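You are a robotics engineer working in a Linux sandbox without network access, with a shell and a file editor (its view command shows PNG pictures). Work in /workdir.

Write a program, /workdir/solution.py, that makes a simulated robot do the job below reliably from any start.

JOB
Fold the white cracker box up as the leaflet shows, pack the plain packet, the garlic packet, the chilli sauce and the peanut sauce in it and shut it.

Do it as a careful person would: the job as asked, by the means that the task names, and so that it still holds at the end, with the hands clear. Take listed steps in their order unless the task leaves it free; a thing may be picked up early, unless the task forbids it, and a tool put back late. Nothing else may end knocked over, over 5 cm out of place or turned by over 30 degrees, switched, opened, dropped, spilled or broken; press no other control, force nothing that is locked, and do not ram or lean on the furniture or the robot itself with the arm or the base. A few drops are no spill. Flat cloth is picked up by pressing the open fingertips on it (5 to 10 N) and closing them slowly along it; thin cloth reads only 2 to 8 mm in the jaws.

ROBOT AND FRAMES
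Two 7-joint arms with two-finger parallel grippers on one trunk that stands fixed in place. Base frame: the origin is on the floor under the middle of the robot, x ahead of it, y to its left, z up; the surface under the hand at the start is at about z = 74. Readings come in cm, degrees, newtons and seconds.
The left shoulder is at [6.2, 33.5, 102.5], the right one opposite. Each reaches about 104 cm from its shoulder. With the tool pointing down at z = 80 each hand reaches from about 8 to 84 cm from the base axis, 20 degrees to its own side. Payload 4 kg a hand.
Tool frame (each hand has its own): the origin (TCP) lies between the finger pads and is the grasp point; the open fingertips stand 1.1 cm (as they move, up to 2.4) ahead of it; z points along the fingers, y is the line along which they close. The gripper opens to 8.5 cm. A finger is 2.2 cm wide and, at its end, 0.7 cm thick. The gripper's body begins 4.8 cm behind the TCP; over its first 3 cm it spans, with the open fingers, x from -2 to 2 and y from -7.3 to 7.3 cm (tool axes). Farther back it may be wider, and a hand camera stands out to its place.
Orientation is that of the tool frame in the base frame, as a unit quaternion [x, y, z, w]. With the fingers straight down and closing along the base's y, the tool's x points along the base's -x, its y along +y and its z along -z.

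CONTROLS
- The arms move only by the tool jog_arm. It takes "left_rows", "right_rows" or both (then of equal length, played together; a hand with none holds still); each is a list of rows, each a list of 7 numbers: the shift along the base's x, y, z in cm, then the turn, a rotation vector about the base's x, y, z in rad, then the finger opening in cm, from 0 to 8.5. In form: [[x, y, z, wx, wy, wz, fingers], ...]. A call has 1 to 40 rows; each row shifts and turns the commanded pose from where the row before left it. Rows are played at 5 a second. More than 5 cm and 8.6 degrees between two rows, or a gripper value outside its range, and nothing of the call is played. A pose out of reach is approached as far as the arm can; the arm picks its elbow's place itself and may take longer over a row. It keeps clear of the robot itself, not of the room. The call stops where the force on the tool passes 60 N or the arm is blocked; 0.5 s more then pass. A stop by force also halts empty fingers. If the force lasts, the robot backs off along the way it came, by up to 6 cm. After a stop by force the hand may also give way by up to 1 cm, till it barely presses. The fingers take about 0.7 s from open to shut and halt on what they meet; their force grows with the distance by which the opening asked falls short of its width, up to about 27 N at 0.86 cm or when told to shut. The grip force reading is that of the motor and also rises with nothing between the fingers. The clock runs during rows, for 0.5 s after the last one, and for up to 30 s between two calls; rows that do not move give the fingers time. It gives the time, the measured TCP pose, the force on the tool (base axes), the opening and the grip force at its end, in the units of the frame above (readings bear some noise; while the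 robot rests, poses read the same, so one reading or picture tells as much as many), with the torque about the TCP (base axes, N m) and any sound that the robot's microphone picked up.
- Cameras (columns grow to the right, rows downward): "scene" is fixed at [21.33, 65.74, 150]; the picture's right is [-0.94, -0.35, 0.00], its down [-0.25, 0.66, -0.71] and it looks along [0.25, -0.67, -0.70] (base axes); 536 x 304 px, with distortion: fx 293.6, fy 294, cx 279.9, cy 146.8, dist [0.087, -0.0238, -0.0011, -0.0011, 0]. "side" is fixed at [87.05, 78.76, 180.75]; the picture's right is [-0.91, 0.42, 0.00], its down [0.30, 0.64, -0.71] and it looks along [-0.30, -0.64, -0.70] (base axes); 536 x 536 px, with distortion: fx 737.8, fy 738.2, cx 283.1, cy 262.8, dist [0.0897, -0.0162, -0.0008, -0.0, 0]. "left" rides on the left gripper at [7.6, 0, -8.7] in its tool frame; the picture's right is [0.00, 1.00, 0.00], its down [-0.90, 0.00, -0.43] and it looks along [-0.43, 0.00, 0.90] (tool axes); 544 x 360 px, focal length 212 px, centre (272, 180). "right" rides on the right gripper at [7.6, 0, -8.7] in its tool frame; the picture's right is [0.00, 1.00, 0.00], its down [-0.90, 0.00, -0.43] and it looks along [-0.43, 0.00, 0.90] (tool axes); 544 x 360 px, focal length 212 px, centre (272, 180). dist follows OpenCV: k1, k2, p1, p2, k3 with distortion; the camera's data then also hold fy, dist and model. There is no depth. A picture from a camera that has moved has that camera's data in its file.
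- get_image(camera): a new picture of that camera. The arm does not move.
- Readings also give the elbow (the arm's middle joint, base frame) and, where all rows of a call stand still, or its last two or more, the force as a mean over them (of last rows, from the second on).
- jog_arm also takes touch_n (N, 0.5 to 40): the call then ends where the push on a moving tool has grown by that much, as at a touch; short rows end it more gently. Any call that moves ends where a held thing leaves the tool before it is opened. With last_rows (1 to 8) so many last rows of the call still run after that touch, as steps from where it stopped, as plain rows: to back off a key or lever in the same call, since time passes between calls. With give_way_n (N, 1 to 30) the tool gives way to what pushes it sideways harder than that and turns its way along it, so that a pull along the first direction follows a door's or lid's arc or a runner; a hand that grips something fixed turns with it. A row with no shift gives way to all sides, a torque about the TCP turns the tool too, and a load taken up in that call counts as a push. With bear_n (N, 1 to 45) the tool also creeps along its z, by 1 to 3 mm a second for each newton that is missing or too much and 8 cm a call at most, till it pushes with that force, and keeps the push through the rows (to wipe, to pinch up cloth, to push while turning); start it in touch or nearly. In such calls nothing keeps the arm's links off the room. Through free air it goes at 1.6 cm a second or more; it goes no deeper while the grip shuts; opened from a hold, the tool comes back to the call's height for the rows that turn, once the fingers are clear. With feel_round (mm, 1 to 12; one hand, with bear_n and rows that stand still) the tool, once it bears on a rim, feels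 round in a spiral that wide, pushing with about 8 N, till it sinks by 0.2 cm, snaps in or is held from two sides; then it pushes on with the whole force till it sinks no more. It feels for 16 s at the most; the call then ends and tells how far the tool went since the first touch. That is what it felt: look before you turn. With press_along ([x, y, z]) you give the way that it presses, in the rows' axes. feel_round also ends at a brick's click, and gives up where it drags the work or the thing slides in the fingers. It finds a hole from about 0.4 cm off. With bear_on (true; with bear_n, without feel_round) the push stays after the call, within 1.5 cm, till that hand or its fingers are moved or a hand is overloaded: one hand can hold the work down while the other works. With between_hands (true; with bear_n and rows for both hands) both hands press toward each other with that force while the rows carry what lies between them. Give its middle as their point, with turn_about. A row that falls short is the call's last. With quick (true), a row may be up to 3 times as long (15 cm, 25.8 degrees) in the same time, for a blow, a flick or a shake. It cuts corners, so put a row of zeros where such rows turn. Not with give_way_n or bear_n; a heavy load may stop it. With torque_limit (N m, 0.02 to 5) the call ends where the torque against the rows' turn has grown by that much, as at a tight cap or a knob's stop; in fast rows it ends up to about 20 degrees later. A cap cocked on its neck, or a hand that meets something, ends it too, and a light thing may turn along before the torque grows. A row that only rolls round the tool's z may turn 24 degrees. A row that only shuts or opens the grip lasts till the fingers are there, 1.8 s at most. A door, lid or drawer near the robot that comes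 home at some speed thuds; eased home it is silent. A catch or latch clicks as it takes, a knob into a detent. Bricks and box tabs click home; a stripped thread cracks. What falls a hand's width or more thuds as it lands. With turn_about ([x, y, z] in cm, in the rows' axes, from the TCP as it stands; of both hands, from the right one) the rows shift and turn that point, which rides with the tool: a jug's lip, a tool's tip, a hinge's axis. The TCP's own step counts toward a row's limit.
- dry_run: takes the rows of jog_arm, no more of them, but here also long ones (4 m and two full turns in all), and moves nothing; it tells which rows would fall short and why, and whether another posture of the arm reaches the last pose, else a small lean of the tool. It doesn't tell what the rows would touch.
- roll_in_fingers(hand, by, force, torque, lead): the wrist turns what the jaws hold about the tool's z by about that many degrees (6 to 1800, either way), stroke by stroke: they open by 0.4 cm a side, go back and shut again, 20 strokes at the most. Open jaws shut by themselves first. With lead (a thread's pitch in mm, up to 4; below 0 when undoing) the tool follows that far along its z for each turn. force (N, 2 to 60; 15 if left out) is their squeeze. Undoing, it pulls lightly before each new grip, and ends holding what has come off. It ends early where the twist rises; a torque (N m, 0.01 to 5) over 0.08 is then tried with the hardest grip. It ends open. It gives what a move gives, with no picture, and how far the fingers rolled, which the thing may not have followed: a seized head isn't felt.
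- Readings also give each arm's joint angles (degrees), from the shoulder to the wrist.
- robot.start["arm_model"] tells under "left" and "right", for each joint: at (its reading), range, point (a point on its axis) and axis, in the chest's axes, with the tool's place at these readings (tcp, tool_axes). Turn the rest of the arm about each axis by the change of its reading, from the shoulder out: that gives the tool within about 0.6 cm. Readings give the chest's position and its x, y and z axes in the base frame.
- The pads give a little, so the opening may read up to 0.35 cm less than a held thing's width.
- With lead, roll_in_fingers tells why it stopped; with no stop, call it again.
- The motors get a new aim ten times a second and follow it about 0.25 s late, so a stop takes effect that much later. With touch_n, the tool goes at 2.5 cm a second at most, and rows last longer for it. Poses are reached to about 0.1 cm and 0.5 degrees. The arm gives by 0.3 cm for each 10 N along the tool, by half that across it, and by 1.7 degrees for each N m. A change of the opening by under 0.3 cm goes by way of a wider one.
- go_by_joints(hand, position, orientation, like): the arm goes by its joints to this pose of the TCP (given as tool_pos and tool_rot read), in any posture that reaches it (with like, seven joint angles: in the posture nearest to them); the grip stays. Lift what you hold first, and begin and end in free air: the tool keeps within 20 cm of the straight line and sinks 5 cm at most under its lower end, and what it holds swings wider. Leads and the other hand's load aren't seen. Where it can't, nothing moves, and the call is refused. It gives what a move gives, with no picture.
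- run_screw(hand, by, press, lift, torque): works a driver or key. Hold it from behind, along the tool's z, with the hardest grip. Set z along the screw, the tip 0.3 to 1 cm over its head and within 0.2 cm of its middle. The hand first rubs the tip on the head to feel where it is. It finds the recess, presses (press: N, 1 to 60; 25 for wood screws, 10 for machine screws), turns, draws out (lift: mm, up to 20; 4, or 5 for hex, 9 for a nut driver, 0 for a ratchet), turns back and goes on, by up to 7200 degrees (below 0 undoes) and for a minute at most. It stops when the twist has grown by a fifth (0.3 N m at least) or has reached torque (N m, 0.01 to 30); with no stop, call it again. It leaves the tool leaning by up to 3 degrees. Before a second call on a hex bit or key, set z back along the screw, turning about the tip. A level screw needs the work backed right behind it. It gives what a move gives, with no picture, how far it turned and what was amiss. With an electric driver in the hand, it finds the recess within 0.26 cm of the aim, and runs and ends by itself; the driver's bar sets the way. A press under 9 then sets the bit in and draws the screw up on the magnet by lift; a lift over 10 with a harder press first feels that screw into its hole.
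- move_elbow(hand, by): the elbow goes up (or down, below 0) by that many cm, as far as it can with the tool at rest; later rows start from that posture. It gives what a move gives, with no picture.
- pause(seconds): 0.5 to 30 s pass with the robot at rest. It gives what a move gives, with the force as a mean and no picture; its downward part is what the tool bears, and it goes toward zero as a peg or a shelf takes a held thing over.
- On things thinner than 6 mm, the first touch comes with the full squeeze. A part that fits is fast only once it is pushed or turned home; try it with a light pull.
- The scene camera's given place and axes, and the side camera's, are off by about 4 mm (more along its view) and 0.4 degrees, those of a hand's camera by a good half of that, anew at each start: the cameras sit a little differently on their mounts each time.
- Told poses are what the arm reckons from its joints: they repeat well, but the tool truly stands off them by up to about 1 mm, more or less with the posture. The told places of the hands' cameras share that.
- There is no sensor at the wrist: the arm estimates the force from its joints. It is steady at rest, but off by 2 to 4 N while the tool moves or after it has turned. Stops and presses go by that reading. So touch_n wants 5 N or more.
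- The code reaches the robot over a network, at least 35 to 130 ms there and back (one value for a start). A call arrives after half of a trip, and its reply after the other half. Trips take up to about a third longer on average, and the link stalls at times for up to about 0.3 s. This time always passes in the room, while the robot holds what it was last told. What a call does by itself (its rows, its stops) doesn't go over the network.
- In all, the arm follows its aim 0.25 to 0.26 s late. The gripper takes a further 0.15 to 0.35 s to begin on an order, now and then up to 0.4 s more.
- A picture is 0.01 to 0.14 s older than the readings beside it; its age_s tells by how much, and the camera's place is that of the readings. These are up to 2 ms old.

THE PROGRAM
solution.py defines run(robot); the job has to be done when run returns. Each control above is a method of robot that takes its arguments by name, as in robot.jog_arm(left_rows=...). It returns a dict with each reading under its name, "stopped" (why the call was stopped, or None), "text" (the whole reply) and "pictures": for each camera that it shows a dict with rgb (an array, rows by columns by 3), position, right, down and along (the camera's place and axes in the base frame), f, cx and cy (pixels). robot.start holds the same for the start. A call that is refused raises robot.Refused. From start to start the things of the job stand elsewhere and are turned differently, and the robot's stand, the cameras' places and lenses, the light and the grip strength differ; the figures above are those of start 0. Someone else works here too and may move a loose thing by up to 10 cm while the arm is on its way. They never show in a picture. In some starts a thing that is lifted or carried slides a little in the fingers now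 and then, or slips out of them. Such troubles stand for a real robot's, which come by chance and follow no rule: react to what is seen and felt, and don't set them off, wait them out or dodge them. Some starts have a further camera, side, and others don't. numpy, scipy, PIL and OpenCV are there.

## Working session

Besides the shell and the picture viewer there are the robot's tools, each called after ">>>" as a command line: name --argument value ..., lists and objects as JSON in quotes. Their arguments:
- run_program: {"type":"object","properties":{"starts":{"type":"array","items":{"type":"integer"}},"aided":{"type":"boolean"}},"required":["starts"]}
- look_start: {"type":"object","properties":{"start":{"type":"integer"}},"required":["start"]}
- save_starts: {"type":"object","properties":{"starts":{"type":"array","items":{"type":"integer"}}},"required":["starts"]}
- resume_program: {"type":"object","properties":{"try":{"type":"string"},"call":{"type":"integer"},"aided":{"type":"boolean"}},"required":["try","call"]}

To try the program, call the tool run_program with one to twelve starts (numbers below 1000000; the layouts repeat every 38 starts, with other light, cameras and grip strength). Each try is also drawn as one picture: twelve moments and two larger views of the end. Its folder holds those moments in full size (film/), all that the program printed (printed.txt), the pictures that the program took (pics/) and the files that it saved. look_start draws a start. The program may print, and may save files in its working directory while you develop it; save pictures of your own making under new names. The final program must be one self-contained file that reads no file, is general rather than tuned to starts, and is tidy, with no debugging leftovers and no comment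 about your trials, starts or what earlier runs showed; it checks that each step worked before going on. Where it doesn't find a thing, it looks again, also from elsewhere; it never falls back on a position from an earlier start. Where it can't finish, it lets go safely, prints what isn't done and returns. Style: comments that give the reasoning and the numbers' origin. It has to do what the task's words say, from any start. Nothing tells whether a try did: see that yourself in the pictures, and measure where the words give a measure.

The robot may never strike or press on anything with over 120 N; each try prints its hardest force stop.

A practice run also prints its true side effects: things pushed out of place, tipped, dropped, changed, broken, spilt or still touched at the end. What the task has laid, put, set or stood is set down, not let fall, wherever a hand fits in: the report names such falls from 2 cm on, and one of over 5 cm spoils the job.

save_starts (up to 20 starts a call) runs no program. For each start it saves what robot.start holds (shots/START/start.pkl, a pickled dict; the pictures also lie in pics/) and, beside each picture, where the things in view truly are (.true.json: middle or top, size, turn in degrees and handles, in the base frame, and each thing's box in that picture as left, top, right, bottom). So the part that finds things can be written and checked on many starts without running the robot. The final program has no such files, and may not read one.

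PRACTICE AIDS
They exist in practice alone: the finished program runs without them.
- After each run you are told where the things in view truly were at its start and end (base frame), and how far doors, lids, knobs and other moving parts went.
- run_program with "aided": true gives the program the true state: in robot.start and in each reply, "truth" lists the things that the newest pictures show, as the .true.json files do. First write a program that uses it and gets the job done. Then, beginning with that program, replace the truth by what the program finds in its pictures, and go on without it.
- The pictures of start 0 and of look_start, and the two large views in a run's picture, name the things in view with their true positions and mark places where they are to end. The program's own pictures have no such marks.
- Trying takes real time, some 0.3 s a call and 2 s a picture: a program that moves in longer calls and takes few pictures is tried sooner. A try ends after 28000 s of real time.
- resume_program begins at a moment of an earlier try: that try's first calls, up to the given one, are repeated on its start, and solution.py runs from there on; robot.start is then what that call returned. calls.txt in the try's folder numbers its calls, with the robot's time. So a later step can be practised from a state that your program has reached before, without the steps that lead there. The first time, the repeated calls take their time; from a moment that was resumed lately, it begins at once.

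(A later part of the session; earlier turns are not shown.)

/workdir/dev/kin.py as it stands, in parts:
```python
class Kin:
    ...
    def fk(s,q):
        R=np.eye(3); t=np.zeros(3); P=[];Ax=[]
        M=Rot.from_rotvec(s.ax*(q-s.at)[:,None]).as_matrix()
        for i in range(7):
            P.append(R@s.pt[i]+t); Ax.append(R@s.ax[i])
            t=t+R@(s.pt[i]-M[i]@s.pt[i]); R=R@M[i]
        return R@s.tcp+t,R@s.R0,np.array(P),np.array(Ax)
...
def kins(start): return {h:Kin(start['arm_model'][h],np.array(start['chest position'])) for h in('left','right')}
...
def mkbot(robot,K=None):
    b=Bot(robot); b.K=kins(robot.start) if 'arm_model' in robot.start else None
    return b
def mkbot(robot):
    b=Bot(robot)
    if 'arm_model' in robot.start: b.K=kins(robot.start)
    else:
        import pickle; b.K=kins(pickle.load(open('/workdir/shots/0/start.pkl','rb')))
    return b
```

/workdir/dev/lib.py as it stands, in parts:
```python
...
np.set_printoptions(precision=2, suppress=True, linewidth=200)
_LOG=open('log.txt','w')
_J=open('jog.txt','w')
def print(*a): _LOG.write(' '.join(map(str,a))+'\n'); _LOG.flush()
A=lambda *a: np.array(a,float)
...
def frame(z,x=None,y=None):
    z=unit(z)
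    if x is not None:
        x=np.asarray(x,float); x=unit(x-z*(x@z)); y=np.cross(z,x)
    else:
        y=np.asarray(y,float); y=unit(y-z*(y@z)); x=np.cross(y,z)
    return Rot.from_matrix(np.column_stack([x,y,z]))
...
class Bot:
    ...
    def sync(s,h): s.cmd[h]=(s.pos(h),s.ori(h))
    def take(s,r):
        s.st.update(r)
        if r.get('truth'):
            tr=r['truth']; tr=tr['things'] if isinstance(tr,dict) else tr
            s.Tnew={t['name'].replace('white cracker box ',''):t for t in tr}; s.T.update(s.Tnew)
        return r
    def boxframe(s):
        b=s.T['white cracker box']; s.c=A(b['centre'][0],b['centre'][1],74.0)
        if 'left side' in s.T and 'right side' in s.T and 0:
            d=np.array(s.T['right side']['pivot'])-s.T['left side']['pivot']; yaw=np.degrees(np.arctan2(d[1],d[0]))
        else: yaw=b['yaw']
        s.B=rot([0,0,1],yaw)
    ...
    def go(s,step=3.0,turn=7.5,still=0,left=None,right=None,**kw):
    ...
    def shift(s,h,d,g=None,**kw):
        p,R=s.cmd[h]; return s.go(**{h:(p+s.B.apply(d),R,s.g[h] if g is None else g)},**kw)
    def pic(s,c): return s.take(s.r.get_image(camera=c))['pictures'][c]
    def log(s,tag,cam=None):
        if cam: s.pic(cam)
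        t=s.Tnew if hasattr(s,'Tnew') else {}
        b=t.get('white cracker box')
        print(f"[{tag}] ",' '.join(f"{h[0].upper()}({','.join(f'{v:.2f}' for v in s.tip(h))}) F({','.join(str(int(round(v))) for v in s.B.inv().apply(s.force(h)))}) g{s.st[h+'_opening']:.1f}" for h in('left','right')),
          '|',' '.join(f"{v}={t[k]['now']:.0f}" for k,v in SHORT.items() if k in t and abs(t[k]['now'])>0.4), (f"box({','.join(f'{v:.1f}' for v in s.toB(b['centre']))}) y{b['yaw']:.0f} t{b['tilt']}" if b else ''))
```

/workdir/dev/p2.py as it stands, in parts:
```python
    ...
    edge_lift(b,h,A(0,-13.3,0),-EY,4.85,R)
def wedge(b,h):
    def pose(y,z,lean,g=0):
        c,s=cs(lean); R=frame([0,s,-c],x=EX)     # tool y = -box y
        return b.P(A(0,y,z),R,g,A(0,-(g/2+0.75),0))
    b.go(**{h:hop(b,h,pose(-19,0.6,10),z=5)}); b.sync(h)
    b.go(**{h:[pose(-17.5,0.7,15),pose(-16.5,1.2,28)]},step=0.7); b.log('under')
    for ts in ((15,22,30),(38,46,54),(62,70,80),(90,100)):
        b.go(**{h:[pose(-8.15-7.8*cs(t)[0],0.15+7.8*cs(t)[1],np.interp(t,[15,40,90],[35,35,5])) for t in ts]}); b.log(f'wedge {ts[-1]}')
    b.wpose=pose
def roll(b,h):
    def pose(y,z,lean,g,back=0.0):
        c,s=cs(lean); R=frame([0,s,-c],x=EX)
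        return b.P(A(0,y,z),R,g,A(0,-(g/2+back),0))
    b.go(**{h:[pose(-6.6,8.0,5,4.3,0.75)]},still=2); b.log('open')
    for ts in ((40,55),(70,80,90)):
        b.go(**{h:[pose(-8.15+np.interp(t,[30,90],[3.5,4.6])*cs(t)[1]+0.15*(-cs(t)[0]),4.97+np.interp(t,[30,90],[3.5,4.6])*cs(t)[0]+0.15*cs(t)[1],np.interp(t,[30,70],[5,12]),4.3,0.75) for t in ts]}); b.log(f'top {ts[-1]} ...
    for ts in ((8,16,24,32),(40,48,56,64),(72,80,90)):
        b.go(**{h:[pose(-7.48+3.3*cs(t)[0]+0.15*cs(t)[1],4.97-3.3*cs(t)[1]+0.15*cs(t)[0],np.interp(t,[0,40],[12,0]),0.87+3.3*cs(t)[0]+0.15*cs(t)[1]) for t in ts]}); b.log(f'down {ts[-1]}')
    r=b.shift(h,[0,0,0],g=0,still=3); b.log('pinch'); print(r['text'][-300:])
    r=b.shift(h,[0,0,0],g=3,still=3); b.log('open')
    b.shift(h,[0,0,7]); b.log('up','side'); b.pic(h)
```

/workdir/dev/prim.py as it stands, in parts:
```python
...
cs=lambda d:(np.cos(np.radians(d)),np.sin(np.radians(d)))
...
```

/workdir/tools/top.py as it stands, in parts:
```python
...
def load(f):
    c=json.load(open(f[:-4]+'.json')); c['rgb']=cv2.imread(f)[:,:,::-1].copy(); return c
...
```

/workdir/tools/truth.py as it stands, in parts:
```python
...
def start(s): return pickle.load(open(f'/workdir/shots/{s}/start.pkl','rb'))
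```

>>> run_program --starts '[7]' --aided true

```text
start 7: the program ran to its end; ended at 36 s after 12 calls; force stops 0; side effects: none; picture: runs/020_start7/film.png
truly, at the start (base frame, cm): white cracker box middle [45.6, -4.6, 74.1], turned 0.0 degrees; plain packet middle [35.3, -30.5, 75.7], turned -83.0 degrees; white cracker box inside top [45.6, -4.4, 74.3], turned 0.0 degrees; garlic packet middle [67.6, -37.6, 75.7], turned 12.0 degrees; chilli sauce middle [47.7, -29.3, 75.7], turned 129.0 degrees; peanut sauce middle [51.8, -37.8, 75.7], turned -55.0 degrees; white cracker box left side middle [33.6, -4.7, 74.1], turned to 0.0 degrees (shut 90.0, open 0.0); white cracker box left back ear middle [33.5, 5.8, 74.1], turned to 0.0 degrees (shut 90.0, open 0.0); white cracker box back wall middle [45.6, 6.0, 74.1], turned to -0.0 degrees (shut 90.0, open 0.0); white cracker box left front ear middle [33.7, -15.4, 74.1], turned to -0.0 degrees (shut 90.0, open 0.0); white cracker box front wall middle [45.7, -15.2, 74.1], turned to -0.0 degrees (shut 90.0, open 0.0); white cracker box inner wall middle [45.8, -20.6, 74.1], turned to 0.0 degrees (shut 90.0, open 0.0); white cracker box left lid wing middle [34.4, 16.3, 74.1], turned to 0.0 degrees (shut 90.0, open 0.0); white cracker box wall top middle [45.8, -17.9, 74.1], turned to -0.0 degrees (shut 90.0, open 0.0); white cracker box lid middle [45.5, 16.0, 74.1], turned to 0.0 degrees (shut 90.0, open 0.0); white cracker box right side middle [57.7, -4.5, 74.1], turned to 0.0 degrees (shut 90.0, open 0.0)
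truly, at the end (base frame, cm): white cracker box middle [45.6, -4.6, 74.1], turned 0.0 degrees; plain packet middle [35.3, -30.5, 75.7], turned -83.0 degrees; white cracker box inside top [45.6, -4.4, 74.3], turned 0.0 degrees; garlic packet middle [67.6, -37.6, 75.7], turned 12.0 degrees; chilli sauce middle [47.7, -29.3, 75.7], turned 129.0 degrees; peanut sauce middle [51.8, -37.8, 75.7], turned -55.0 degrees; white cracker box lid flap middle [45.4, 25.6, 74.1], turned to 0.0 degrees (shut 90.0, open 0.0); white cracker box lid middle [45.5, 16.0, 74.1], turned to 0.0 degrees (shut 90.0, open 0.0); white cracker box front wall middle [45.7, -15.2, 74.1], turned to -0.0 degrees (shut 90.0, open 0.0); white cracker box right lid wing middle [56.5, 16.4, 74.1], turned to 0.0 degrees (shut 90.0, open 0.0); white cracker box right side middle [57.7, -4.5, 74.1], turned to 0.0 degrees (shut 90.0, open 0.0); white cracker box wall top middle [45.8, -17.9, 74.1], turned to -0.0 degrees (shut 90.0, open 0.0); white cracker box right front ear middle [57.8, -15.2, 74.1], turned to -0.0 degrees (shut 90.0, open 0.0); white cracker box inner wall middle [45.8, -20.6, 74.1], turned to 0.0 degrees (shut 90.0, open 0.0); white cracker box back wall middle [45.6, 6.0, 74.1], turned to -0.0 degrees (shut 90.0, open 0.0); white cracker box left lid wing middle [34.4, 16.3, 74.1], turned to 0.0 degrees (shut 90.0, open 0.0)
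truly, parts that move: white cracker box left side turns from 90 (shut) to 0 (open) degrees: 0 at the start, 0 to 0 on the way, 0 at the end; white cracker box left back ear turns from 90 (shut) to 0 (open) degrees: 0 at the start, 0 to 0 on the way, 0 at the end; white cracker box back wall turns from 90 (shut) to 0 (open) degrees: -0 at the start, -0 to -0 on the way, -0 at the end; white cracker box left front ear turns from 90 (shut) to 0 (open) degrees: -0 at the start, -0 to -0 on the way, -0 at the end; white cracker box front wall turns from 90 (shut) to 0 (open) degrees: -0 at the start, -0 to -0 on the way, -0 at the end; white cracker box inner wall turns from 90 (shut) to 0 (open) degrees: 0 at the start, 0 to 0 on the way, 0 at the end; white cracker box left lid wing turns from 90 (shut) to 0 (open) degrees: 0 at the start, 0 to 0 on the way, 0 at the end; white cracker box wall top turns from 90 (shut) to 0 (open) degrees: -0 at the start, -0 to -0 on the way, -0 at the end
```

```bash
cd /workdir; ./lg | sed 's/ g0.0//g'
```

```text
runs/020_start7
01:47:33
byj right [  22.   14.   -0.   99.    0.   67. -112.] [22.0, 13.8, -0.6, 99.4, 0.3, 66.6, -112.7] None
0 [22.0, 13.8, -0.6, 99.4, 0.3, 66.6, -112.7] [15.51, -29.69, 143.3] L [14.92, 31.11, 143.59] [15.3, 12.4, -2.0, 101.3, 0.6, 66.6, 162.7]
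(48, -8, 88) [29.8, 34.1, -0.9, 91.8, 0.4, 54.4, -120.8] [26.7, -21.7, 137.31] L [25.2, 28.61, 139.6] [14.5, 28.0, 0.0, 103.4, 0.2, 48.5, 165.5]
(48, -8, 88) [15.4, 36.8, -24.4, 90.9, 17.4, 56.5, -45.4] [30.2, -26.89, 136.32] L [24.0, 23.2, 139.2] [30.1, 28.8, 22.2, 103.7, -13.7, 50.1, 88.5]
(48, -8, 88) [2.8, 43.1, -47.6, 90.9, 35.1, 61.9, 30.3] [34.41, -32.4, 133.51] L [23.11, 16.49, 137.22] [45.7, 33.7, 46.4, 104.2, -29.3, 55.0, 13.4]
(60, -8, 88) [5.7, 54.3, -44.3, 65.0, 36.3, 73.9, 42.8] [39.81, -30.39, 127.39] L [31.7, 16.0, 131.11] [34.7, 46.5, 43.9, 78.8, -32.6, 67.9, 12.6]
(38, -8, 88) [4.5, 34.3, -49.1, 107.5, 32.6, 53.1, 20.7] [29.3, -31.89, 137.49] L [15.79, 19.11, 140.99] [57.4, 23.1, 50.6, 121.8, -24.9, 45.9, 8.4]
(48, -8, 88) [3.1, 43.0, -47.3, 91.0, 35.2, 61.6, 30.2] [34.39, -32.2, 133.6] L [22.9, 8.8, 132.51] [57.0, 43.7, 69.5, 104.8, -45.5, 65.3, -61.3]
(48, -8, 88) [15.5, 36.7, -24.0, 90.9, 17.1, 56.3, -44.9] [30.21, -26.92, 136.41] L [23.19, 16.99, 137.39] [44.8, 33.3, 45.1, 104.2, -28.4, 54.7, 12.5]
(48, -8, 88) [30.1, 34.0, -0.2, 92.0, -0.3, 54.0, -120.3] [26.6, -21.71, 137.42] L [24.11, 23.61, 139.29] [29.1, 28.7, 20.9, 103.7, -13.2, 50.0, 88.1]
still [30.1, 34.0, -0.2, 92.0, -0.3, 54.0, -120.3] [26.6, -21.71, 137.42] L [24.11, 23.61, 139.29] [29.1, 28.7, 20.9, 103.7, -13.3, 50.0, 88.0]
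0.8999999999999986 [30.1, 34.0, -0.2, 92.0, -0.3, 54.0, -120.3] [26.6, -21.71, 137.42] L [24.11, 23.61, 139.29] [29.1, 28.7, 20.9, 103.7, -13.3, 50.0, 88.0]
```

```bash
cd /workdir; cat > tools/fitik.py <<'E'
import sys,pickle; sys.path.insert(0,'tools')
src=open('dev/lib.py').read().replace("open('log.txt','w')","sys.stdout").replace("open('jog.txt','w')","None")+open('dev/kin.py').read()
exec(src)
K=kins(pickle.load(open('shots/7/start.pkl','rb')))
def track(k,q,rows,w):
    q=np.radians(q); p,R,_,_=k.fk(q)
    for r in rows:
        for i in range(2):
            p=p+np.array(r[:3])/2; R=Rot.from_rotvec(np.array(r[3:6])/2).as_matrix()@R
            for it in range(2):
                x,R1,P,Ax=k.fk(q)
                e=np.r_[(p-x)/30,Rot.from_matrix(R@R1.T).as_rotvec()]
                J=np.vstack([np.cross(Ax,x-P).T/30,Ax.T])
                q=q+w*(J.T@np.linalg.solve((J*w)@J.T+1e-6*np.eye(6),e))
    return np.degrees(q)
for l in open(sys.argv[1]):
    h,q0,rows,q1=eval(l)
    print(h,len(rows),np.round(np.array(q1)-q0),np.round(track(K[h],q0,rows,np.ones(7))-q1,1))
E
python3 tools/fitik.py runs/020_start7/jog.txt
```

```text
left 8 [-28. -11.   5.  19.  -2.  -8.  33.] [ 2.2 -0.3  2.4  0.3 -0.5 -0.3  0.3]
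right 8 [ -1. -16. -17. -26. -17.  18. -26.] [ 0.4  0.6 -0.2  0.5  0.3 -0.9  0. ]
left 6 [ -1.  16.   2.   2.  -0. -18.   3.] [-0.7  0.2 -1.1 -0.5  0.7  0.8 -0.7]
right 6 [  8.  20.  -0.  -8.   0. -12.  -8.] [-0.2 -0.2 -0.5  0.2  0.5 -0.3 -0.6]
left 15 [ 16.   1.  22.   0. -14.   2. -77.] [ 1.   0.3  1.6  0.1 -0.9  0.2  1.1]
right 15 [-14.   3. -24.  -1.  17.   2.  75.] [ 0.  -0.1  0.   0.4  0.2 -0.4 -0.2]
left 15 [ 16.   5.  24.   0. -16.   5. -75.] [-0.  -0.1 -0.   0.   0.1 -0.1 -0.1]
right 15 [-13.   6. -23.   0.  18.   5.  76.] [ 0.2 -0.1  0.2  0.1  0.2 -0.2 -0.4]
left 6 [-11.  13.  -2. -25.  -3.  13.  -1.] [-0.2 -0.2 -0.5  0.1  0.2 -0.3 -0.1]
right 6 [  3.  11.   3. -26.   1.  12.  12.] [-0.5  0.  -0.7  0.3  0.6 -0.  -0. ]
left 9 [ 23. -23.   7.  43.   8. -22.  -4.] [ 0.1  0.3  0.1 -0.3  0.   0.3  0.3]
right 9 [ -1. -20.  -5.  42.  -4. -21. -22.] [ 0.3  0.3 -0.  -0.5 -0.3  0.5  0.1]
left 14 [ -0.  21.  19. -17. -21.  19. -70.] [-0.   0.   0.  -0.   0.   0.  -0.3]
right 14 [ -1.   9.   2. -16.   3.   8.  10.] [ 0.  -0.3  0.5  0.2 -0.5 -0.4  0.2]
left 14 [-12. -10. -24.  -1.  17. -11.  74.] [ 0.3  0.   0.4  0.1 -0.3 -0.1  0.3]
right 14 [ 12.  -6.  23.  -0. -18.  -5. -75.] [ 0.1  0.1 -0.2 -0.   0.3  0.2 -0.3]
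left 15 [-16.  -5. -24.  -0.  15.  -5.  76.] [ 0.2 -0.   0.   0.1  0.5 -0.2 -0.8]
right 15 [ 15.  -3.  24.   1. -17.  -2. -75.] [-0.2  0.1 -0.3 -0.3  0.3  0.3 -0. ]
right 11 [0. 0. 0. 0. 0. 0. 0.] [0. 0. 0. 0. 0. 0. 0.]
```

```bash
cd /workdir
python3 - <<'E'
s=open('dev/p2.py').read()
a=s.index('def wedge'); b=s.index('def roll(')
s=s[:a]+'''def wedge(b,h):
    def pose(y,z,lean):
        c,s=cs(lean); R=frame([0,s,-c],x=EY)
        return b.P(A(0,y,z),R,0,A(1.1,0,0))
    b.go(**{h:[pose(-19,3,0),pose(-18.7,0.25,0)]}); b.sync(h)
    b.go(**{h:[pose(-16.8,0.4,3),pose(-15.4,1.2,18)]},step=0.7,turn=4); b.log('under')
    for ts in ((15,22,30),(38,46,54),(62,70,80),(90,100)):
        rr=lambda t:np.interp(t,[10,40,60],[7.2,7.2,7.8])
        b.go(**{h:[pose(-8.15-rr(t)*cs(t)[0],0.15+rr(t)*cs(t)[1],np.interp(t,[15,40,90],[20,20,0])) for t in ts]}); b.log(f'wedge {ts[-1]}')
    b.go(**{h:[pose(-12,8.5,0),pose(-15,10,0)]}); b.log('off')
'''+s[b:]
s=s.replace("    b.go(**{h:[pose(-6.6,8.0,5,4.3,0.75)]},still=2); b.log('open')\n","""    b.go(**{h:b.swing(h,pose(-15,9,0,4.3,0.75))+[pose(-14.5,6.2,0,4.3,0.75)]}); b.sync(h); b.log('behind')
    b.go(**{h:[pose(-8.15-7.8*cs(t)[0],0.15+7.8*cs(t)[1],5*t/100,4.3,0.75) for t in (55,65,75,85,95,102)]}); b.log('upright')
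""")
s=s.replace("print(r['text'][-300:])","print(r.get('sound'),[k for k in r])")
open('dev/p2.py','w').write(s)
E
cat > dev/e06.py <<'E'
def run(robot):
    b=mkbot(robot); b.boxframe(); h='right'
    b.take(robot.move_elbow(hand='right',by=10)); print(b.st['right_joint angles'],b.st['right_elbow'])
    wedge(b,h); roll(b,h)
E
./mk prim.py p2.py e06.py
```

```text
(no output)
```

>>> resume_program --try "018_start0" --call 43 --aided true

```text
start 0: the program ran to its end; ended at 145 s after 20 calls; force stops 0; side effects: order box is still touched; order box inner is still touched; picture: runs/021_start0/film.png
truly, at the start (base frame, cm): white cracker box middle [42.6, 1.0, 74.1], turned 7.0 degrees; plain packet middle [37.1, -39.3, 75.7], turned -35.0 degrees; white cracker box inside top [42.6, 1.2, 74.3], turned 7.0 degrees; garlic packet middle [51.4, -29.9, 75.7], turned 180.0 degrees; chilli sauce middle [38.8, -28.4, 75.7], turned 44.0 degrees; peanut sauce middle [59.7, -17.4, 75.7], turned 169.0 degrees; white cracker box left side middle [30.6, -0.6, 74.1], turned to -0.0 degrees (shut 90.0, open 0.0); white cracker box back wall middle [41.2, 11.5, 74.1], turned to -0.0 degrees (shut 90.0, open 0.0); white cracker box left back ear middle [29.3, 9.9, 74.1], turned to 0.0 degrees (shut 90.0, open 0.0); white cracker box front wall middle [44.0, -9.5, 74.1], turned to -0.0 degrees (shut 90.0, open 0.0); white cracker box left front ear middle [32.0, -11.2, 74.1], turned to -0.0 degrees (shut 90.0, open 0.0); white cracker box wall top middle [44.3, -12.2, 74.1], turned to -0.0 degrees (shut 90.0, open 0.0); white cracker box right side middle [54.6, 2.5, 74.1], turned to 0.0 degrees (shut 90.0, open 0.0); white cracker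 box lid middle [39.9, 21.4, 74.1], turned to -0.0 degrees (shut 90.0, open 0.0); white cracker box right back ear middle [53.2, 13.0, 74.1], turned to 0.0 degrees (shut 90.0, open 0.0); white cracker box left lid wing middle [28.9, 20.3, 74.1], turned to 0.0 degrees (shut 90.0, open 0.0)
truly, at the end (base frame, cm): white cracker box middle [43.2, 0.6, 74.1], turned 7.0 degrees; plain packet middle [37.1, -39.3, 75.7], turned -35.0 degrees; white cracker box inside top [43.2, 0.8, 74.3], turned 7.0 degrees; garlic packet middle [51.4, -29.9, 75.7], turned 180.0 degrees; chilli sauce middle [38.8, -28.4, 75.7], turned 44.0 degrees; peanut sauce middle [59.7, -17.4, 75.7], turned 169.0 degrees; white cracker box inner wall middle [44.2, -7.2, 80.2], turned to 72.5 degrees (shut 90.0, open 0.0); white cracker box wall top middle [44.4, -9.3, 79.0], turned to 15.2 degrees (shut 90.0, open 0.0); white cracker box front wall middle [44.3, -8.4, 76.4], turned to 68.1 degrees (shut 90.0, open 0.0); white cracker box back wall middle [42.0, 11.1, 74.2], turned to 0.4 degrees (shut 90.0, open 0.0); white cracker box left back ear middle [34.4, 7.7, 77.3], turned to 83.9 degrees (shut 90.0, open 0.0); white cracker box right front ear middle [51.9, -6.6, 77.4], turned to 82.3 degrees (shut 90.0, open 0.0); white cracker box left front ear middle [36.5, -8.4, 77.4], turned to 83.6 degrees (shut 90.0, open 0.0); white cracker box right back ear middle [50.2, 9.8, 77.3], turned to 79.3 degrees (shut 90.0, open 0.0); white cracker box left side middle [32.8, -0.6, 76.4], turned to 69.3 degrees (shut 90.0, open 0.0); white cracker box right side middle [53.6, 1.9, 76.4], turned to 70.3 degrees (shut 90.0, open 0.0)
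truly, parts that move: white cracker box left side turns from 90 (shut) to 0 (open) degrees: -0 at the start, -0 to 69.3 on the way, 69.3 at the end; white cracker box back wall turns from 90 (shut) to 0 (open) degrees: -0 at the start, -0 to 0.4 on the way, 0.4 at the end; white cracker box left back ear turns from 90 (shut) to 0 (open) degrees: 0 at the start, 0 to 83.9 on the way, 83.9 at the end; white cracker box front wall turns from 90 (shut) to 0 (open) degrees: -0 at the start, -0 to 91.9 on the way, 68.1 at the end; white cracker box left front ear turns from 90 (shut) to 0 (open) degrees: -0 at the start, -0 to 95.2 on the way, 83.6 at the end; white cracker box wall top turns from 90 (shut) to 0 (open) degrees: -0 at the start, -0 to 15.2 on the way, 15.2 at the end; white cracker box right side turns from 90 (shut) to 0 (open) degrees: 0 at the start, 0 to 70.4 on the way, 70.3 at the end; white cracker box lid turns from 90 (shut) to 0 (open) degrees: -0 at the start, -0.4 to -0 on the way, -0.4 at the end
```

```bash
cd /workdir; ./lg | sed 's/ g0.0//g'
```

```text
runs/021_start0
01:49:15
[8.7, 34.6, -11.5, 111.8, 8.9, 34.0, 72.0] [29.59, -29.9, 137.2]
[under]  L(0.04,2.92,0.70) F(-8,15,42) R(0.01,-16.60,0.96) F(1,-2,-1) | LS=69 RS=70 LFE=84 RFE=79 LBE=84 RBE=79 FW=11 WT=10 IW=28 box(0.0,0.0,0.1) y7 t0
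[wedge 30]  L(0.04,2.91,0.70) F(-7,15,41) R(-0.02,-15.42,3.41) F(0,-1,0) | LS=69 RS=70 LFE=84 RFE=79 LBE=84 RBE=79 FW=25 WT=10 IW=26 box(0.1,-0.0,0.1) y7 t0
[wedge 54]  L(0.05,2.90,0.70) F(-7,14,41) R(-0.04,-13.78,6.06) F(0,0,-1) | LS=69 RS=70 LFE=84 RFE=79 LBE=84 RBE=79 FW=45 WT=8 IW=22 box(0.1,-0.1,0.1) y7 t0
[wedge 80]  L(0.05,2.89,0.70) F(-8,14,41) R(0.04,-10.75,7.84) F(0,-1,1) | LS=69 RS=70 LFE=84 RFE=82 LBE=84 RBE=79 FW=71 WT=6 IW=20 box(0.1,-0.1,0.1) y7 t0
[wedge 100]  L(0.05,2.88,0.70) F(-7,14,41) R(0.03,-7.96,7.90) F(2,-2,3) | LS=69 RS=70 LFE=95 RFE=95 LBE=84 RBE=79 FW=92 WT=6 IW=20 box(0.1,-0.1,0.1) y7 t0
[off]  L(0.06,2.86,0.70) F(-7,14,42) R(-0.05,-16.08,10.05) F(1,1,0) | LS=69 RS=70 LFE=84 RFE=79 LBE=84 RBE=79 FW=43 WT=1 IW=14 box(0.1,-0.1,0.1) y7 t0
[behind]  L(0.06,2.80,0.71) F(-6,12,41) R(0.01,-17.49,6.35) F(2,-2,3) g4.5 | LS=69 RS=70 LFE=84 RFE=79 LBE=84 RBE=79 FW=34 WT=3 IW=17 box(0.1,-0.1,0.1) y7 t0
[upright]  L(0.06,2.80,0.71) F(-6,12,40) R(-0.00,-9.35,7.79) F(3,-1,4) g4.9 | LS=69 RS=70 LFE=84 RFE=83 LBE=84 RBE=79 FW=73 WT=6 IW=22 box(0.1,-0.1,0.1) y7 t0
[top 55]  L(0.07,2.79,0.71) F(-6,12,40) R(-0.02,-7.78,7.16) F(4,0,6) g5.0 | LS=69 RS=70 LFE=84 RFE=84 LBE=84 RBE=79 FW=77 WT=8 IW=26 box(0.1,-0.1,0.1) y7 t0
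[top 90]  L(0.07,2.79,0.71) F(-6,12,40) R(0.05,-6.33,5.29) F(1,-1,12) g6.0 | LS=69 RS=70 LFE=91 RFE=91 LBE=84 RBE=79 FW=90 WT=2 IW=17 box(0.1,-0.1,0.1) y7 t0
[down 32]  L(0.07,2.79,0.71) F(-7,12,42) R(0.04,-6.28,4.33) F(2,2,11) g6.6 | LS=69 RS=70 LFE=89 RFE=89 LBE=84 RBE=79 FW=85 WT=12 IW=34 box(0.1,-0.1,0.1) y7 t0
[down 64]  L(0.08,2.78,0.71) F(-7,12,42) R(0.03,-6.96,3.32) F(2,2,11) g7.1 | LS=69 RS=70 LFE=84 RFE=83 LBE=84 RBE=79 FW=74 WT=13 IW=58 box(0.1,-0.1,0.1) y7 t0
[down 90]  L(0.08,2.78,0.71) F(-7,12,42) R(0.02,-7.70,2.88) F(2,1,10) g7.2 | LS=69 RS=70 LFE=84 RFE=80 LBE=84 RBE=79 FW=65 WT=13 IW=69 box(0.1,-0.1,0.1) y7 t0
[pinch]  L(0.10,2.75,0.72) F(-7,12,42) R(0.05,-7.78,2.87) F(2,0,9) g7.2 | LS=69 RS=70 LFE=84 RFE=79 LBE=84 RBE=79 FW=65 WT=12 IW=71 box(0.1,-0.2,0.1) y7 t0
None ['stopped', 'text', 'time', 'left_tool_pos', 'left_tool_rot', 'left_wrist_force', 'left_mean force', 'left_still pressing with', 'left_torque', 'left_opening', 'left_grip_force', 'left_joint angles', 'left_elbow', 'right_tool_pos', 'right_tool_rot', 'right_wrist_force', 'right_mean force', 'right_torque', 'right_opening', 'right_grip_force', 'right_joint angles', 'right_elbow', "right joints allow a turn about the tool's z of", 'chest position', 'chest axes', 'truth', 'pictures']
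[open]  L(0.12,2.73,0.72) F(-7,12,41) R(0.05,-7.68,3.19) F(3,0,4) g7.1 | LS=69 RS=70 LFE=84 RFE=81 LBE=84 RBE=79 FW=68 WT=9 IW=68 box(0.1,-0.2,0.1) y7 t0
  stopped: stopped in row 3 (right hand): the held thing left the tool; the commanded pose is now the
[up]  L(0.12,2.72,0.72) F(-7,11,43) R(0.12,-7.87,5.82) F(0,-4,18) g3.5 | LS=69 RS=70 LFE=84 RFE=82 LBE=84 RBE=79 FW=68 WT=15 IW=72 box(0.1,-0.2,0.1) y7 t0
```

```bash
cd /workdir; sed -i 's/b.swing(h,pose(-15,9,0,4.3,0.75))+\[pose(-14.5,6.2,0,4.3,0.75)\]/b.swing(h,pose(-17,9,0,4.3,0.75))+[pose(-17,5.6,0,4.3,0.75)]/; s/for t in (55,65,75,85,95,102)/for t in (45,55,65,75,85,95,102)/' dev/p2.py; sed -i 's/;* *print(r.get(.sound.),\[k for k in r\])//' dev/p2.py
python3 - <<'E'
s=open('/workdir/dev/lib.py').read()
s=s.replace("        s.st.update(r)\n","        s.st.update(r)\n        for k in r:\n            if 'sound' in k or 'heard' in k: print('  SOUND',k,r[k])\n")
open('/workdir/dev/lib.py','w').write(s)
E
./mk prim.py p2.py e06.py
```

```text
(no output)
```

>>> resume_program --try "018_start0" --call 43 --aided true

```text
start 0: the program ran to its end; ended at 146 s after 20 calls; force stops 0; side effects: order box is still touched; order box inner is still touched; picture: runs/022_start0/film.png
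truly, at the start (base frame, cm): white cracker box middle [42.6, 1.0, 74.1], turned 7.0 degrees; plain packet middle [37.1, -39.3, 75.7], turned -35.0 degrees; white cracker box inside top [42.6, 1.2, 74.3], turned 7.0 degrees; garlic packet middle [51.4, -29.9, 75.7], turned 180.0 degrees; chilli sauce middle [38.8, -28.4, 75.7], turned 44.0 degrees; peanut sauce middle [59.7, -17.4, 75.7], turned 169.0 degrees; white cracker box left side middle [30.6, -0.6, 74.1], turned to -0.0 degrees (shut 90.0, open 0.0); white cracker box back wall middle [41.2, 11.5, 74.1], turned to -0.0 degrees (shut 90.0, open 0.0); white cracker box left back ear middle [29.3, 9.9, 74.1], turned to 0.0 degrees (shut 90.0, open 0.0); white cracker box front wall middle [44.0, -9.5, 74.1], turned to -0.0 degrees (shut 90.0, open 0.0); white cracker box left front ear middle [32.0, -11.2, 74.1], turned to -0.0 degrees (shut 90.0, open 0.0); white cracker box wall top middle [44.3, -12.2, 74.1], turned to -0.0 degrees (shut 90.0, open 0.0); white cracker box right side middle [54.6, 2.5, 74.1], turned to 0.0 degrees (shut 90.0, open 0.0); white cracker box lid middle [39.9, 21.4, 74.1], turned to -0.0 degrees (shut 90.0, open 0.0); white cracker box right back ear middle [53.2, 13.0, 74.1], turned to 0.0 degrees (shut 90.0, open 0.0); white cracker box left lid wing middle [28.9, 20.3, 74.1], turned to 0.0 degrees (shut 90.0, open 0.0)
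truly, at the end (base frame, cm): white cracker box middle [43.3, 0.6, 74.1], turned 7.0 degrees; plain packet middle [37.1, -39.3, 75.7], turned -35.0 degrees; white cracker box inside top [43.2, 0.8, 74.3], turned 7.0 degrees; garlic packet middle [51.4, -29.9, 75.7], turned 180.0 degrees; chilli sauce middle [38.8, -28.4, 75.7], turned 44.0 degrees; peanut sauce middle [59.7, -17.4, 75.7], turned 169.0 degrees; white cracker box inner wall middle [44.2, -7.3, 80.8], turned to 51.8 degrees (shut 90.0, open 0.0); white cracker box wall top middle [44.4, -9.1, 79.0], turned to 19.3 degrees (shut 90.0, open 0.0); white cracker box back wall middle [42.0, 11.1, 74.2], turned to 0.6 degrees (shut 90.0, open 0.0); white cracker box front wall middle [44.3, -8.3, 76.4], turned to 70.1 degrees (shut 90.0, open 0.0); white cracker box left back ear middle [34.4, 7.7, 77.3], turned to 83.8 degrees (shut 90.0, open 0.0); white cracker box right back ear middle [50.2, 9.8, 77.3], turned to 79.3 degrees (shut 90.0, open 0.0); white cracker box left front ear middle [36.6, -8.3, 77.4], turned to 84.2 degrees (shut 90.0, open 0.0); white cracker box right front ear middle [51.9, -6.6, 77.4], turned to 81.6 degrees (shut 90.0, open 0.0); white cracker box left side middle [32.9, -0.6, 76.4], turned to 70.3 degrees (shut 90.0, open 0.0); white cracker box right side middle [53.7, 1.9, 76.4], turned to 70.2 degrees (shut 90.0, open 0.0)
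truly, parts that move: white cracker box left side turns from 90 (shut) to 0 (open) degrees: -0 at the start, -0 to 70.3 on the way, 70.3 at the end; white cracker box back wall turns from 90 (shut) to 0 (open) degrees: -0 at the start, -0 to 0.6 on the way, 0.6 at the end; white cracker box left back ear turns from 90 (shut) to 0 (open) degrees: 0 at the start, 0 to 83.9 on the way, 83.8 at the end; white cracker box front wall turns from 90 (shut) to 0 (open) degrees: -0 at the start, -0 to 99.8 on the way, 70.1 at the end; white cracker box left front ear turns from 90 (shut) to 0 (open) degrees: -0 at the start, -0 to 123.8 on the way, 84.2 at the end; white cracker box wall top turns from 90 (shut) to 0 (open) degrees: -0 at the start, -0 to 23.6 on the way, 19.3 at the end; white cracker box right side turns from 90 (shut) to 0 (open) degrees: 0 at the start, 0 to 70.4 on the way, 70.2 at the end; white cracker box lid turns from 90 (shut) to 0 (open) degrees: -0 at the start, -0.7 to -0 on the way, -0.7 at the end
```

```bash
cd /workdir; ./lg | sed 's/ g0.0//g' | cut -c1-8,40- | tail -12
```

```text
[upright) R(-0.01,-9.35,7.56) F(3,-1,1) g4.2 | LS=69 RS=70 LFE=104 RFE=104 LBE=84 RBE=79 FW=95 WT=6 IW=19 box(0.1,-0.1,0.1) y7 t0
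[top 55] R(-0.00,-7.83,7.02) F(3,-3,3) g4.4 | LS=69 RS=70 LFE=111 RFE=112 LBE=84 RBE=79 FW=97 WT=11 IW=27 box(0.1,-0.1,0.1) y7 t0
[top 90] R(0.10,-6.14,5.04) F(1,2,10) g4.8 | LS=69 RS=70 LFE=116 RFE=116 LBE=84 RBE=79 FW=97 WT=23 IW=38 box(0.1,-0.1,0.1) y7 t0
  stoppe): the held thing left the tool; the commanded pose is now the
[down 32) R(0.11,-6.43,3.86) F(2,-1,4) g4.4 | LS=68 RS=68 LFE=124 RFE=123 LBE=84 RBE=79 FW=100 WT=22 IW=32 box(0.1,-0.1,0.1) y7 t0
[down 64) R(0.13,-6.62,2.98) F(1,4,16) g4.6 | LS=69 RS=69 LFE=120 RFE=120 LBE=84 RBE=79 FW=96 WT=24 IW=48 box(0.1,-0.1,0.1) y7 t0
  stoppe): the held thing left the tool; the commanded pose is now the
[down 90) R(0.13,-6.87,2.74) F(1,-2,4) g4.6 | LS=70 RS=70 LFE=116 RFE=116 LBE=84 RBE=79 FW=91 WT=23 IW=55 box(0.1,-0.2,0.1) y7 t0
[pinch] R(0.14,-6.88,2.72) F(0,-1,5) g4.5 | LS=70 RS=70 LFE=116 RFE=116 LBE=84 RBE=79 FW=91 WT=23 IW=55 box(0.1,-0.2,0.1) y7 t0
[open]  (0.15,-6.96,2.89) F(0,-2,2) g4.4 | LS=70 RS=70 LFE=113 RFE=114 LBE=84 RBE=79 FW=90 WT=22 IW=55 box(0.2,-0.2,0.1) y7 t0
  stoppe): the held thing left the tool; the commanded pose is now the
[up]  L(.16,-6.64,7.48) F(3,2,4) g3.3 | LS=70 RS=70 LFE=84 RFE=82 LBE=84 RBE=79 FW=70 WT=19 IW=51 BW=1 LID=-1 box(0.2,-0.2,0.1) y7 t0
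```

```bash
cd /workdir; python3 - <<'E'
s=open('dev/p2.py').read()
a=s.index('def roll(')
s=s[:a]+'''def roll(b,h):
    def pose(y,z,lean,g,back=0.0):
        c,s=cs(lean); R=frame([0,s,-c],x=EX)
        return b.P(A(0,y,z),R,g,A(0,-(g/2+back),0))
    b.go(**{h:b.swing(h,pose(-17,9,0,0,0.75))+[pose(-17,5.6,0,0,0.75)]}); b.sync(h); b.log('behind')
    b.go(**{h:[pose(-8.15-7.8*cs(t)[0],0.15+7.8*cs(t)[1],0,0,0.75) for t in (45,55,65,75,85,95,102)]}); b.log('upright')
    b.go(**{h:[pose(y,z,0,0,0.75) for y,z in ((-5.5,7.6),(-4.5,7.0),(-3.8,6.3),(-3.5,5.7))]}); b.log('top')
    b.go(**{h:[pose(-4.2,5.7,0,g) for g in (1,2,3,4,5)]},still=2); b.log('open'); b.pic(h)
    b.go(**{h:[pose(-4.2,5.3,6,5),pose(-4.25,4.7,10,5),pose(-4.35,4.2,10,4.4)]}); b.log('straddle')
    for ts in ((24,32,40),(48,56,64),(72,80,90)):
        b.go(**{h:[pose(-7.48+3.3*cs(t)[0]+0.15*cs(t)[1],4.97-3.3*cs(t)[1]+0.15*cs(t)[0],np.interp(t,[16,50],[10,0]),0.87+3.3*cs(t)[0]+0.15*cs(t)[1]) for t in ts]}); b.log(f'down {ts[-1]}')
    r=b.shift(h,[0,0,0],g=0,still=3); b.log('pinch'); print(r['text'][:400])
    r=b.shift(h,[0,0,0],g=3,still=3); b.log('open')
    b.shift(h,[0,0,7]); b.log('up','side'); b.pic(h)
'''
open('dev/p2.py','w').write(s)
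E
cat > dev/e06.py <<'E'
def run(robot):
    b=mkbot(robot); b.boxframe(); h='right'
    roll(b,h)
E
./mk prim.py p2.py e06.py; cat runs/022_start0/calls.txt | tr '\n' ';' | tail -c 600
```

```text
s jog_arm;33 79.3 s get_image;34 83.9 s jog_arm;35 85.9 s jog_arm;36 90.9 s jog_arm;37 92.2 s jog_arm;38 93.0 s jog_arm;39 98.2 s jog_arm;40 99.2 s jog_arm;41 101.0 s jog_arm;42 104.4 s jog_arm;43 105.5 s jog_arm;44 107.4 s move_elbow;45 108.4 s jog_arm;46 110.4 s jog_arm;47 111.7 s jog_arm;48 113.0 s jog_arm;49 114.2 s jog_arm;50 115.2 s jog_arm;51 116.6 s jog_arm;52 121.3 s jog_arm;53 123.5 s jog_arm;54 124.5 s jog_arm;55 126.3 s jog_arm;56 128.3 s jog_arm;57 129.8 s jog_arm;58 131.3 s jog_arm;59 137.5 s jog_arm;60 144.5 s jog_arm;61 145.8 s jog_arm;62 146.0 s get_image;63 146.1 s get_image;
```

>>> resume_program --try "022_start0" --call 51 --aided true

```text
start 0: the program ran to its end; ended at 147 s after 14 calls; force stops 0; side effects: order box is still touched; order box inner is still touched; picture: runs/023_start0/film.png
truly, at the start (base frame, cm): white cracker box middle [42.6, 1.0, 74.1], turned 7.0 degrees; plain packet middle [37.1, -39.3, 75.7], turned -35.0 degrees; white cracker box inside top [42.6, 1.2, 74.3], turned 7.0 degrees; garlic packet middle [51.4, -29.9, 75.7], turned 180.0 degrees; chilli sauce middle [38.8, -28.4, 75.7], turned 44.0 degrees; peanut sauce middle [59.7, -17.4, 75.7], turned 169.0 degrees; white cracker box left side middle [30.6, -0.6, 74.1], turned to -0.0 degrees (shut 90.0, open 0.0); white cracker box back wall middle [41.2, 11.5, 74.1], turned to -0.0 degrees (shut 90.0, open 0.0); white cracker box left back ear middle [29.3, 9.9, 74.1], turned to 0.0 degrees (shut 90.0, open 0.0); white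 cracker box front wall middle [44.0, -9.5, 74.1], turned to -0.0 degrees (shut 90.0, open 0.0); white cracker box left front ear middle [32.0, -11.2, 74.1], turned to -0.0 degrees (shut 90.0, open 0.0); white cracker box wall top middle [44.3, -12.2, 74.1], turned to -0.0 degrees (shut 90.0, open 0.0); white cracker box right side middle [54.6, 2.5, 74.1], turned to 0.0 degrees (shut 90.0, open 0.0); white cracker box lid middle [39.9, 21.4, 74.1], turned to -0.0 degrees (shut 90.0, open 0.0); white cracker box right back ear middle [53.2, 13.0, 74.1], turned to 0.0 degrees (shut 90.0, open 0.0); white cracker box left lid wing middle [28.9, 20.3, 74.1], turned to 0.0 degrees (shut 90.0, open 0.0)
truly, at the end (base frame, cm): white cracker box middle [43.3, 0.6, 74.1], turned 7.0 degrees; plain packet middle [37.1, -39.3, 75.7], turned -35.0 degrees; white cracker box inside top [43.2, 0.7, 74.3], turned 7.0 degrees; garlic packet middle [51.4, -29.9, 75.7], turned 180.0 degrees; chilli sauce middle [38.8, -28.4, 75.7], turned 44.0 degrees; peanut sauce middle [59.7, -17.4, 75.7], turned 169.0 degrees; white cracker box inner wall middle [44.0, -5.3, 80.5], turned to 28.4 degrees (shut 90.0, open 0.0); white cracker box wall top middle [44.2, -7.7, 79.2], turned to 41.0 degrees (shut 90.0, open 0.0); white cracker box front wall middle [44.2, -7.7, 76.6], turned to 86.0 degrees (shut 90.0, open 0.0); white cracker box back wall middle [42.0, 11.1, 74.2], turned to 0.6 degrees (shut 90.0, open 0.0); white cracker box left back ear middle [34.8, 7.7, 77.1], turned to 83.9 degrees (shut 90.0, open 0.0); white cracker box left front ear middle [36.8, -7.8, 77.2], turned to 95.2 degrees (shut 90.0, open 0.0); white cracker box right front ear middle [51.5, -6.1, 77.1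], turned to 94.8 degrees (shut 90.0, open 0.0); white cracker box right back ear middle [49.8, 9.7, 77.1], turned to 79.3 degrees (shut 90.0, open 0.0); white cracker box left side middle [33.1, -0.6, 76.5], turned to 76.8 degrees (shut 90.0, open 0.0); white cracker box right side middle [53.4, 1.8, 76.5], turned to 77.1 degrees (shut 90.0, open 0.0)
truly, parts that move: white cracker box left side turns from 90 (shut) to 0 (open) degrees: -0 at the start, -0 to 76.8 on the way, 76.8 at the end; white cracker box back wall turns from 90 (shut) to 0 (open) degrees: -0 at the start, -0 to 0.6 on the way, 0.6 at the end; white cracker box left back ear turns from 90 (shut) to 0 (open) degrees: 0 at the start, 0 to 83.9 on the way, 83.9 at the end; white cracker box front wall turns from 90 (shut) to 0 (open) degrees: -0 at the start, -0 to 105.9 on the way, 86 at the end; white cracker box left front ear turns from 90 (shut) to 0 (open) degrees: -0 at the start, -0 to 146 on the way, 95.2 at the end; white cracker box wall top turns from 90 (shut) to 0 (open) degrees: -0 at the start, -0 to 49.5 on the way, 41 at the end; white cracker box right side turns from 90 (shut) to 0 (open) degrees: 0 at the start, 0 to 77.1 on the way, 77.1 at the end; white cracker box lid turns from 90 (shut) to 0 (open) degrees: -0 at the start, -0.6 to -0 on the way, -0.6 at the end
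```

```bash
cd /workdir; ./lg | sed 's/ g0.0//g; s/ L([^)]*) F([^)]*)//'
```

```text
runs/023_start0
01:54:19
[behind]  R(0.04,-17.73,5.53) F(2,1,1) | LS=69 RS=70 LFE=84 RFE=79 LBE=84 RBE=79 FW=43 WT=1 IW=14 box(0.0,0.0,0.1) y7 t0
[upright]  R(-0.04,-7.36,7.79) F(2,-2,1) | LS=69 RS=70 LFE=100 RFE=100 LBE=84 RBE=79 FW=94 WT=6 IW=20 box(0.0,0.0,0.1) y7 t0
[top]  R(-0.02,-4.41,5.93) F(1,-3,6) | LS=67 RS=68 LFE=146 RFE=149 LBE=84 RBE=79 FW=106 WT=28 IW=32 box(0.0,0.0,0.1) y7 t0
[open]  R(0.03,-6.50,6.09) F(1,2,7) g5.1 | LS=64 RS=64 LFE=137 RFE=137 LBE=84 RBE=79 FW=105 WT=27 IW=30 box(0.0,0.0,0.1) y7 t0
  !short right 1.3 1.6 
[straddle]  R(0.10,-5.79,5.02) F(-1,6,20) g4.8 | LS=66 RS=66 LFE=143 RFE=143 LBE=84 RBE=79 FW=105 WT=32 IW=34 box(0.0,0.0,0.1) y7 t0
[down 40]  R(0.22,-6.94,2.73) F(3,2,14) g4.4 | LS=70 RS=70 LFE=124 RFE=124 LBE=84 RBE=79 FW=88 WT=49 IW=33 box(0.0,0.0,0.1) y7 t0
  stopped: stopped in row 3 (right hand): the held thing left the tool; the commanded pose is now the
[down 64]  R(0.27,-6.79,2.53) F(-1,-1,4) g4.5 | LS=73 RS=73 LFE=128 RFE=128 LBE=84 RBE=79 FW=91 WT=48 IW=34 box(-0.0,-0.1,0.1) y7 t0
[down 90]  R(0.32,-7.10,2.53) F(2,8,13) g4.4 | LS=73 RS=73 LFE=124 RFE=124 LBE=84 RBE=79 FW=87 WT=50 IW=37 box(-0.0,-0.1,0.1) y7 t0
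[pinch]  R(0.34,-7.24,2.50) F(1,5,13) g4.4 | LS=74 RS=74 LFE=124 RFE=124 LBE=84 RBE=79 FW=86 WT=50 IW=39 box(-0.0,-0.1,0.1) y7 t0
time: 138.4
left_tool_pos: [42.74, 4.6, 76.85]
left_tool_rot: [0.647, 0.725, -0.152, 0.18]
left_wrist_force: [-7.5, 9.9, 41.3]
left_mean force: [-7.53, 10.17, 41.64]
left_still pressing with: 42
left_torque: [0.05, 0.09, 0.04]
left_opening: 0.0
left_grip_force: 17.2
left_joint angles: [32.1, 41.6, 13.6, 120.7, -85.4, 32.3, -39.4]
left_elbow: [30.11, 18.61, 133.9]
right_tool_pos: [44.39, -6.47, 78.
[open]  R(0.31,-7.08,2.79) F(2,0,2) g4.3 | LS=74 RS=74 LFE=118 RFE=118 LBE=84 RBE=79 FW=88 WT=47 IW=36 box(0.1,-0.1,0.1) y7 t0
  stopped: stopped in row 3 (right hand): the held thing left the tool; the commanded pose is now the
[up]  R(-0.09,-7.81,5.47) F(0,0,7) g3.3 | LS=77 RS=77 LFE=95 RFE=95 LBE=84 RBE=79 FW=86 WT=41 IW=28 BW=1 LID=-1 box(0.1,-0.1,0.1) y7 t0
```

```bash
cd /workdir; ls runs/023_start0/pics runs/023_start0/film; python3 -c "
import cv2,glob,numpy as np
f=sorted(glob.glob('runs/023_start0/pics/*right.png'))[-2:]
cv2.imwrite('view/a.png',np.vstack([cv2.resize(cv2.imread(x),None,fx=1.6,fy=1.6,interpolation=cv2.INTER_CUBIC) for x in f]))"
```

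```text
runs/023_start0/film:
00_104s.png
01_110s.png
02_110s.png
03_117s.png
04_123s.png
05_123s.png
06_129s.png
07_129s.png
08_138s.png
09_147s.png
10_147s.png
11_147s.png

runs/023_start0/pics:
077_right.json
077_right.png
088_side.json
088_side.png
089_right.json
089_right.png
```

View /workdir/view/a.png

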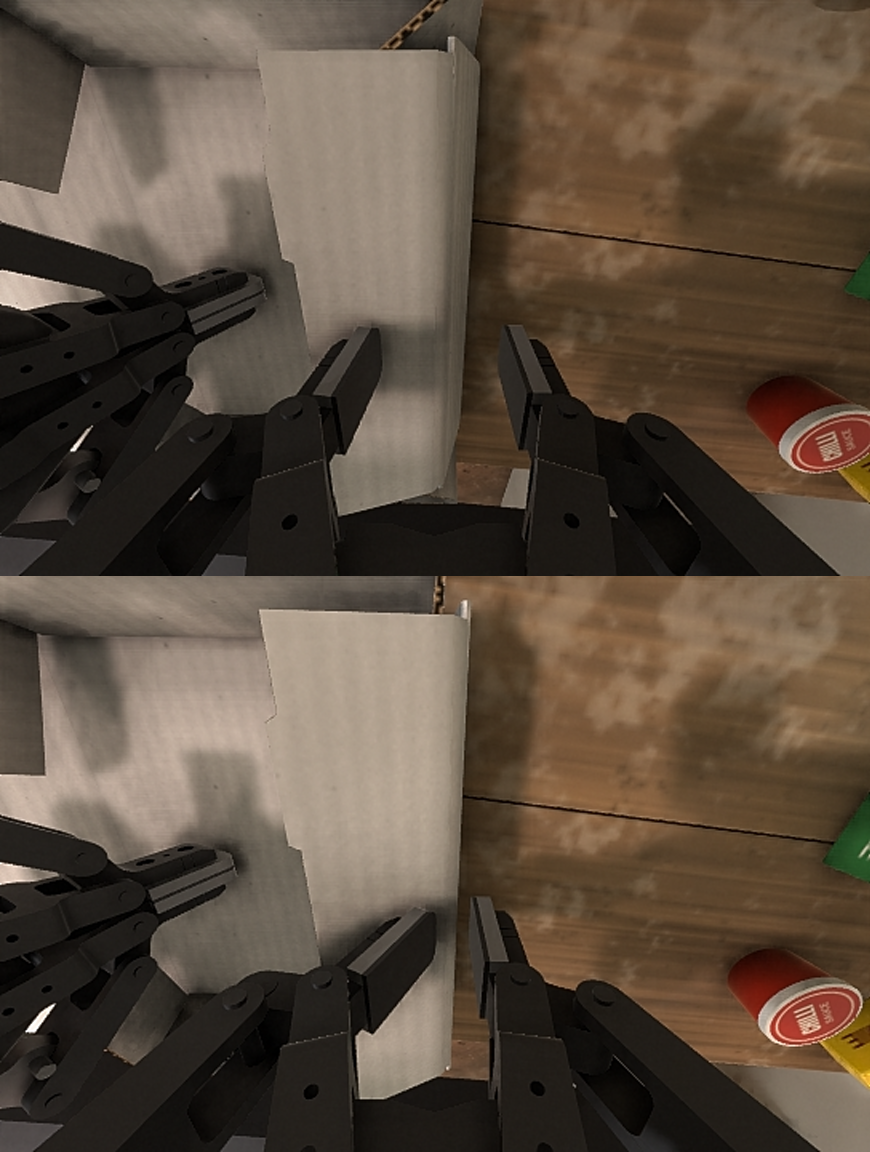

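```bash
cd /workdir
python3 - <<'E'
s=open('dev/p2.py').read()
a=s.index("    b.go(**{h:[pose(-4.2,5.7,0,g)")
s=s[:a]+'''    b.go(**{h:[pose(-4.0,5.8,0,g) for g in (1,2,3,4)]+[pose(-4.0,5.7,8,5.3),pose(-4.0,5.6,16,5.6),pose(-4.0,5.4,24,5.4),pose(-4.0,5.1,32,5.1)]},still=1); b.log('straddle'); b.pic(h)
    def pinch(t):
        r=np.interp(t,[40,90],[3.3,2.9]); c,s=cs(t)
        I=A(-7.3+r*c+0.15*s,4.9-r*s+0.15*c); d=I-A(-8.0,min(2.3,I[1]))
        return pose(*I,np.degrees(np.arctan2(d[1],d[0])),np.linalg.norm(d))
    for ts in ((8,16,24),(32,40,48),(56,64,72),(80,90)):
        b.go(**{h:[pinch(t) for t in ts]}); b.log(f'down {ts[-1]}')
        if ts[0]==32: b.pic(h)
    r=b.shift(h,[0,0,0],g=0,still=3); b.log('pinch'); print([l for l in r['text'].split('\\n') if 'click' in l or 'sound' in l])
    r=b.shift(h,[0,0,0],g=3,still=3); b.log('open')
    b.shift(h,[0,0,7]); b.log('up','side'); b.pic(h)
'''
open('dev/p2.py','w').write(s)
E
./mk prim.py p2.py e06.py
```

```text
(no output)
```

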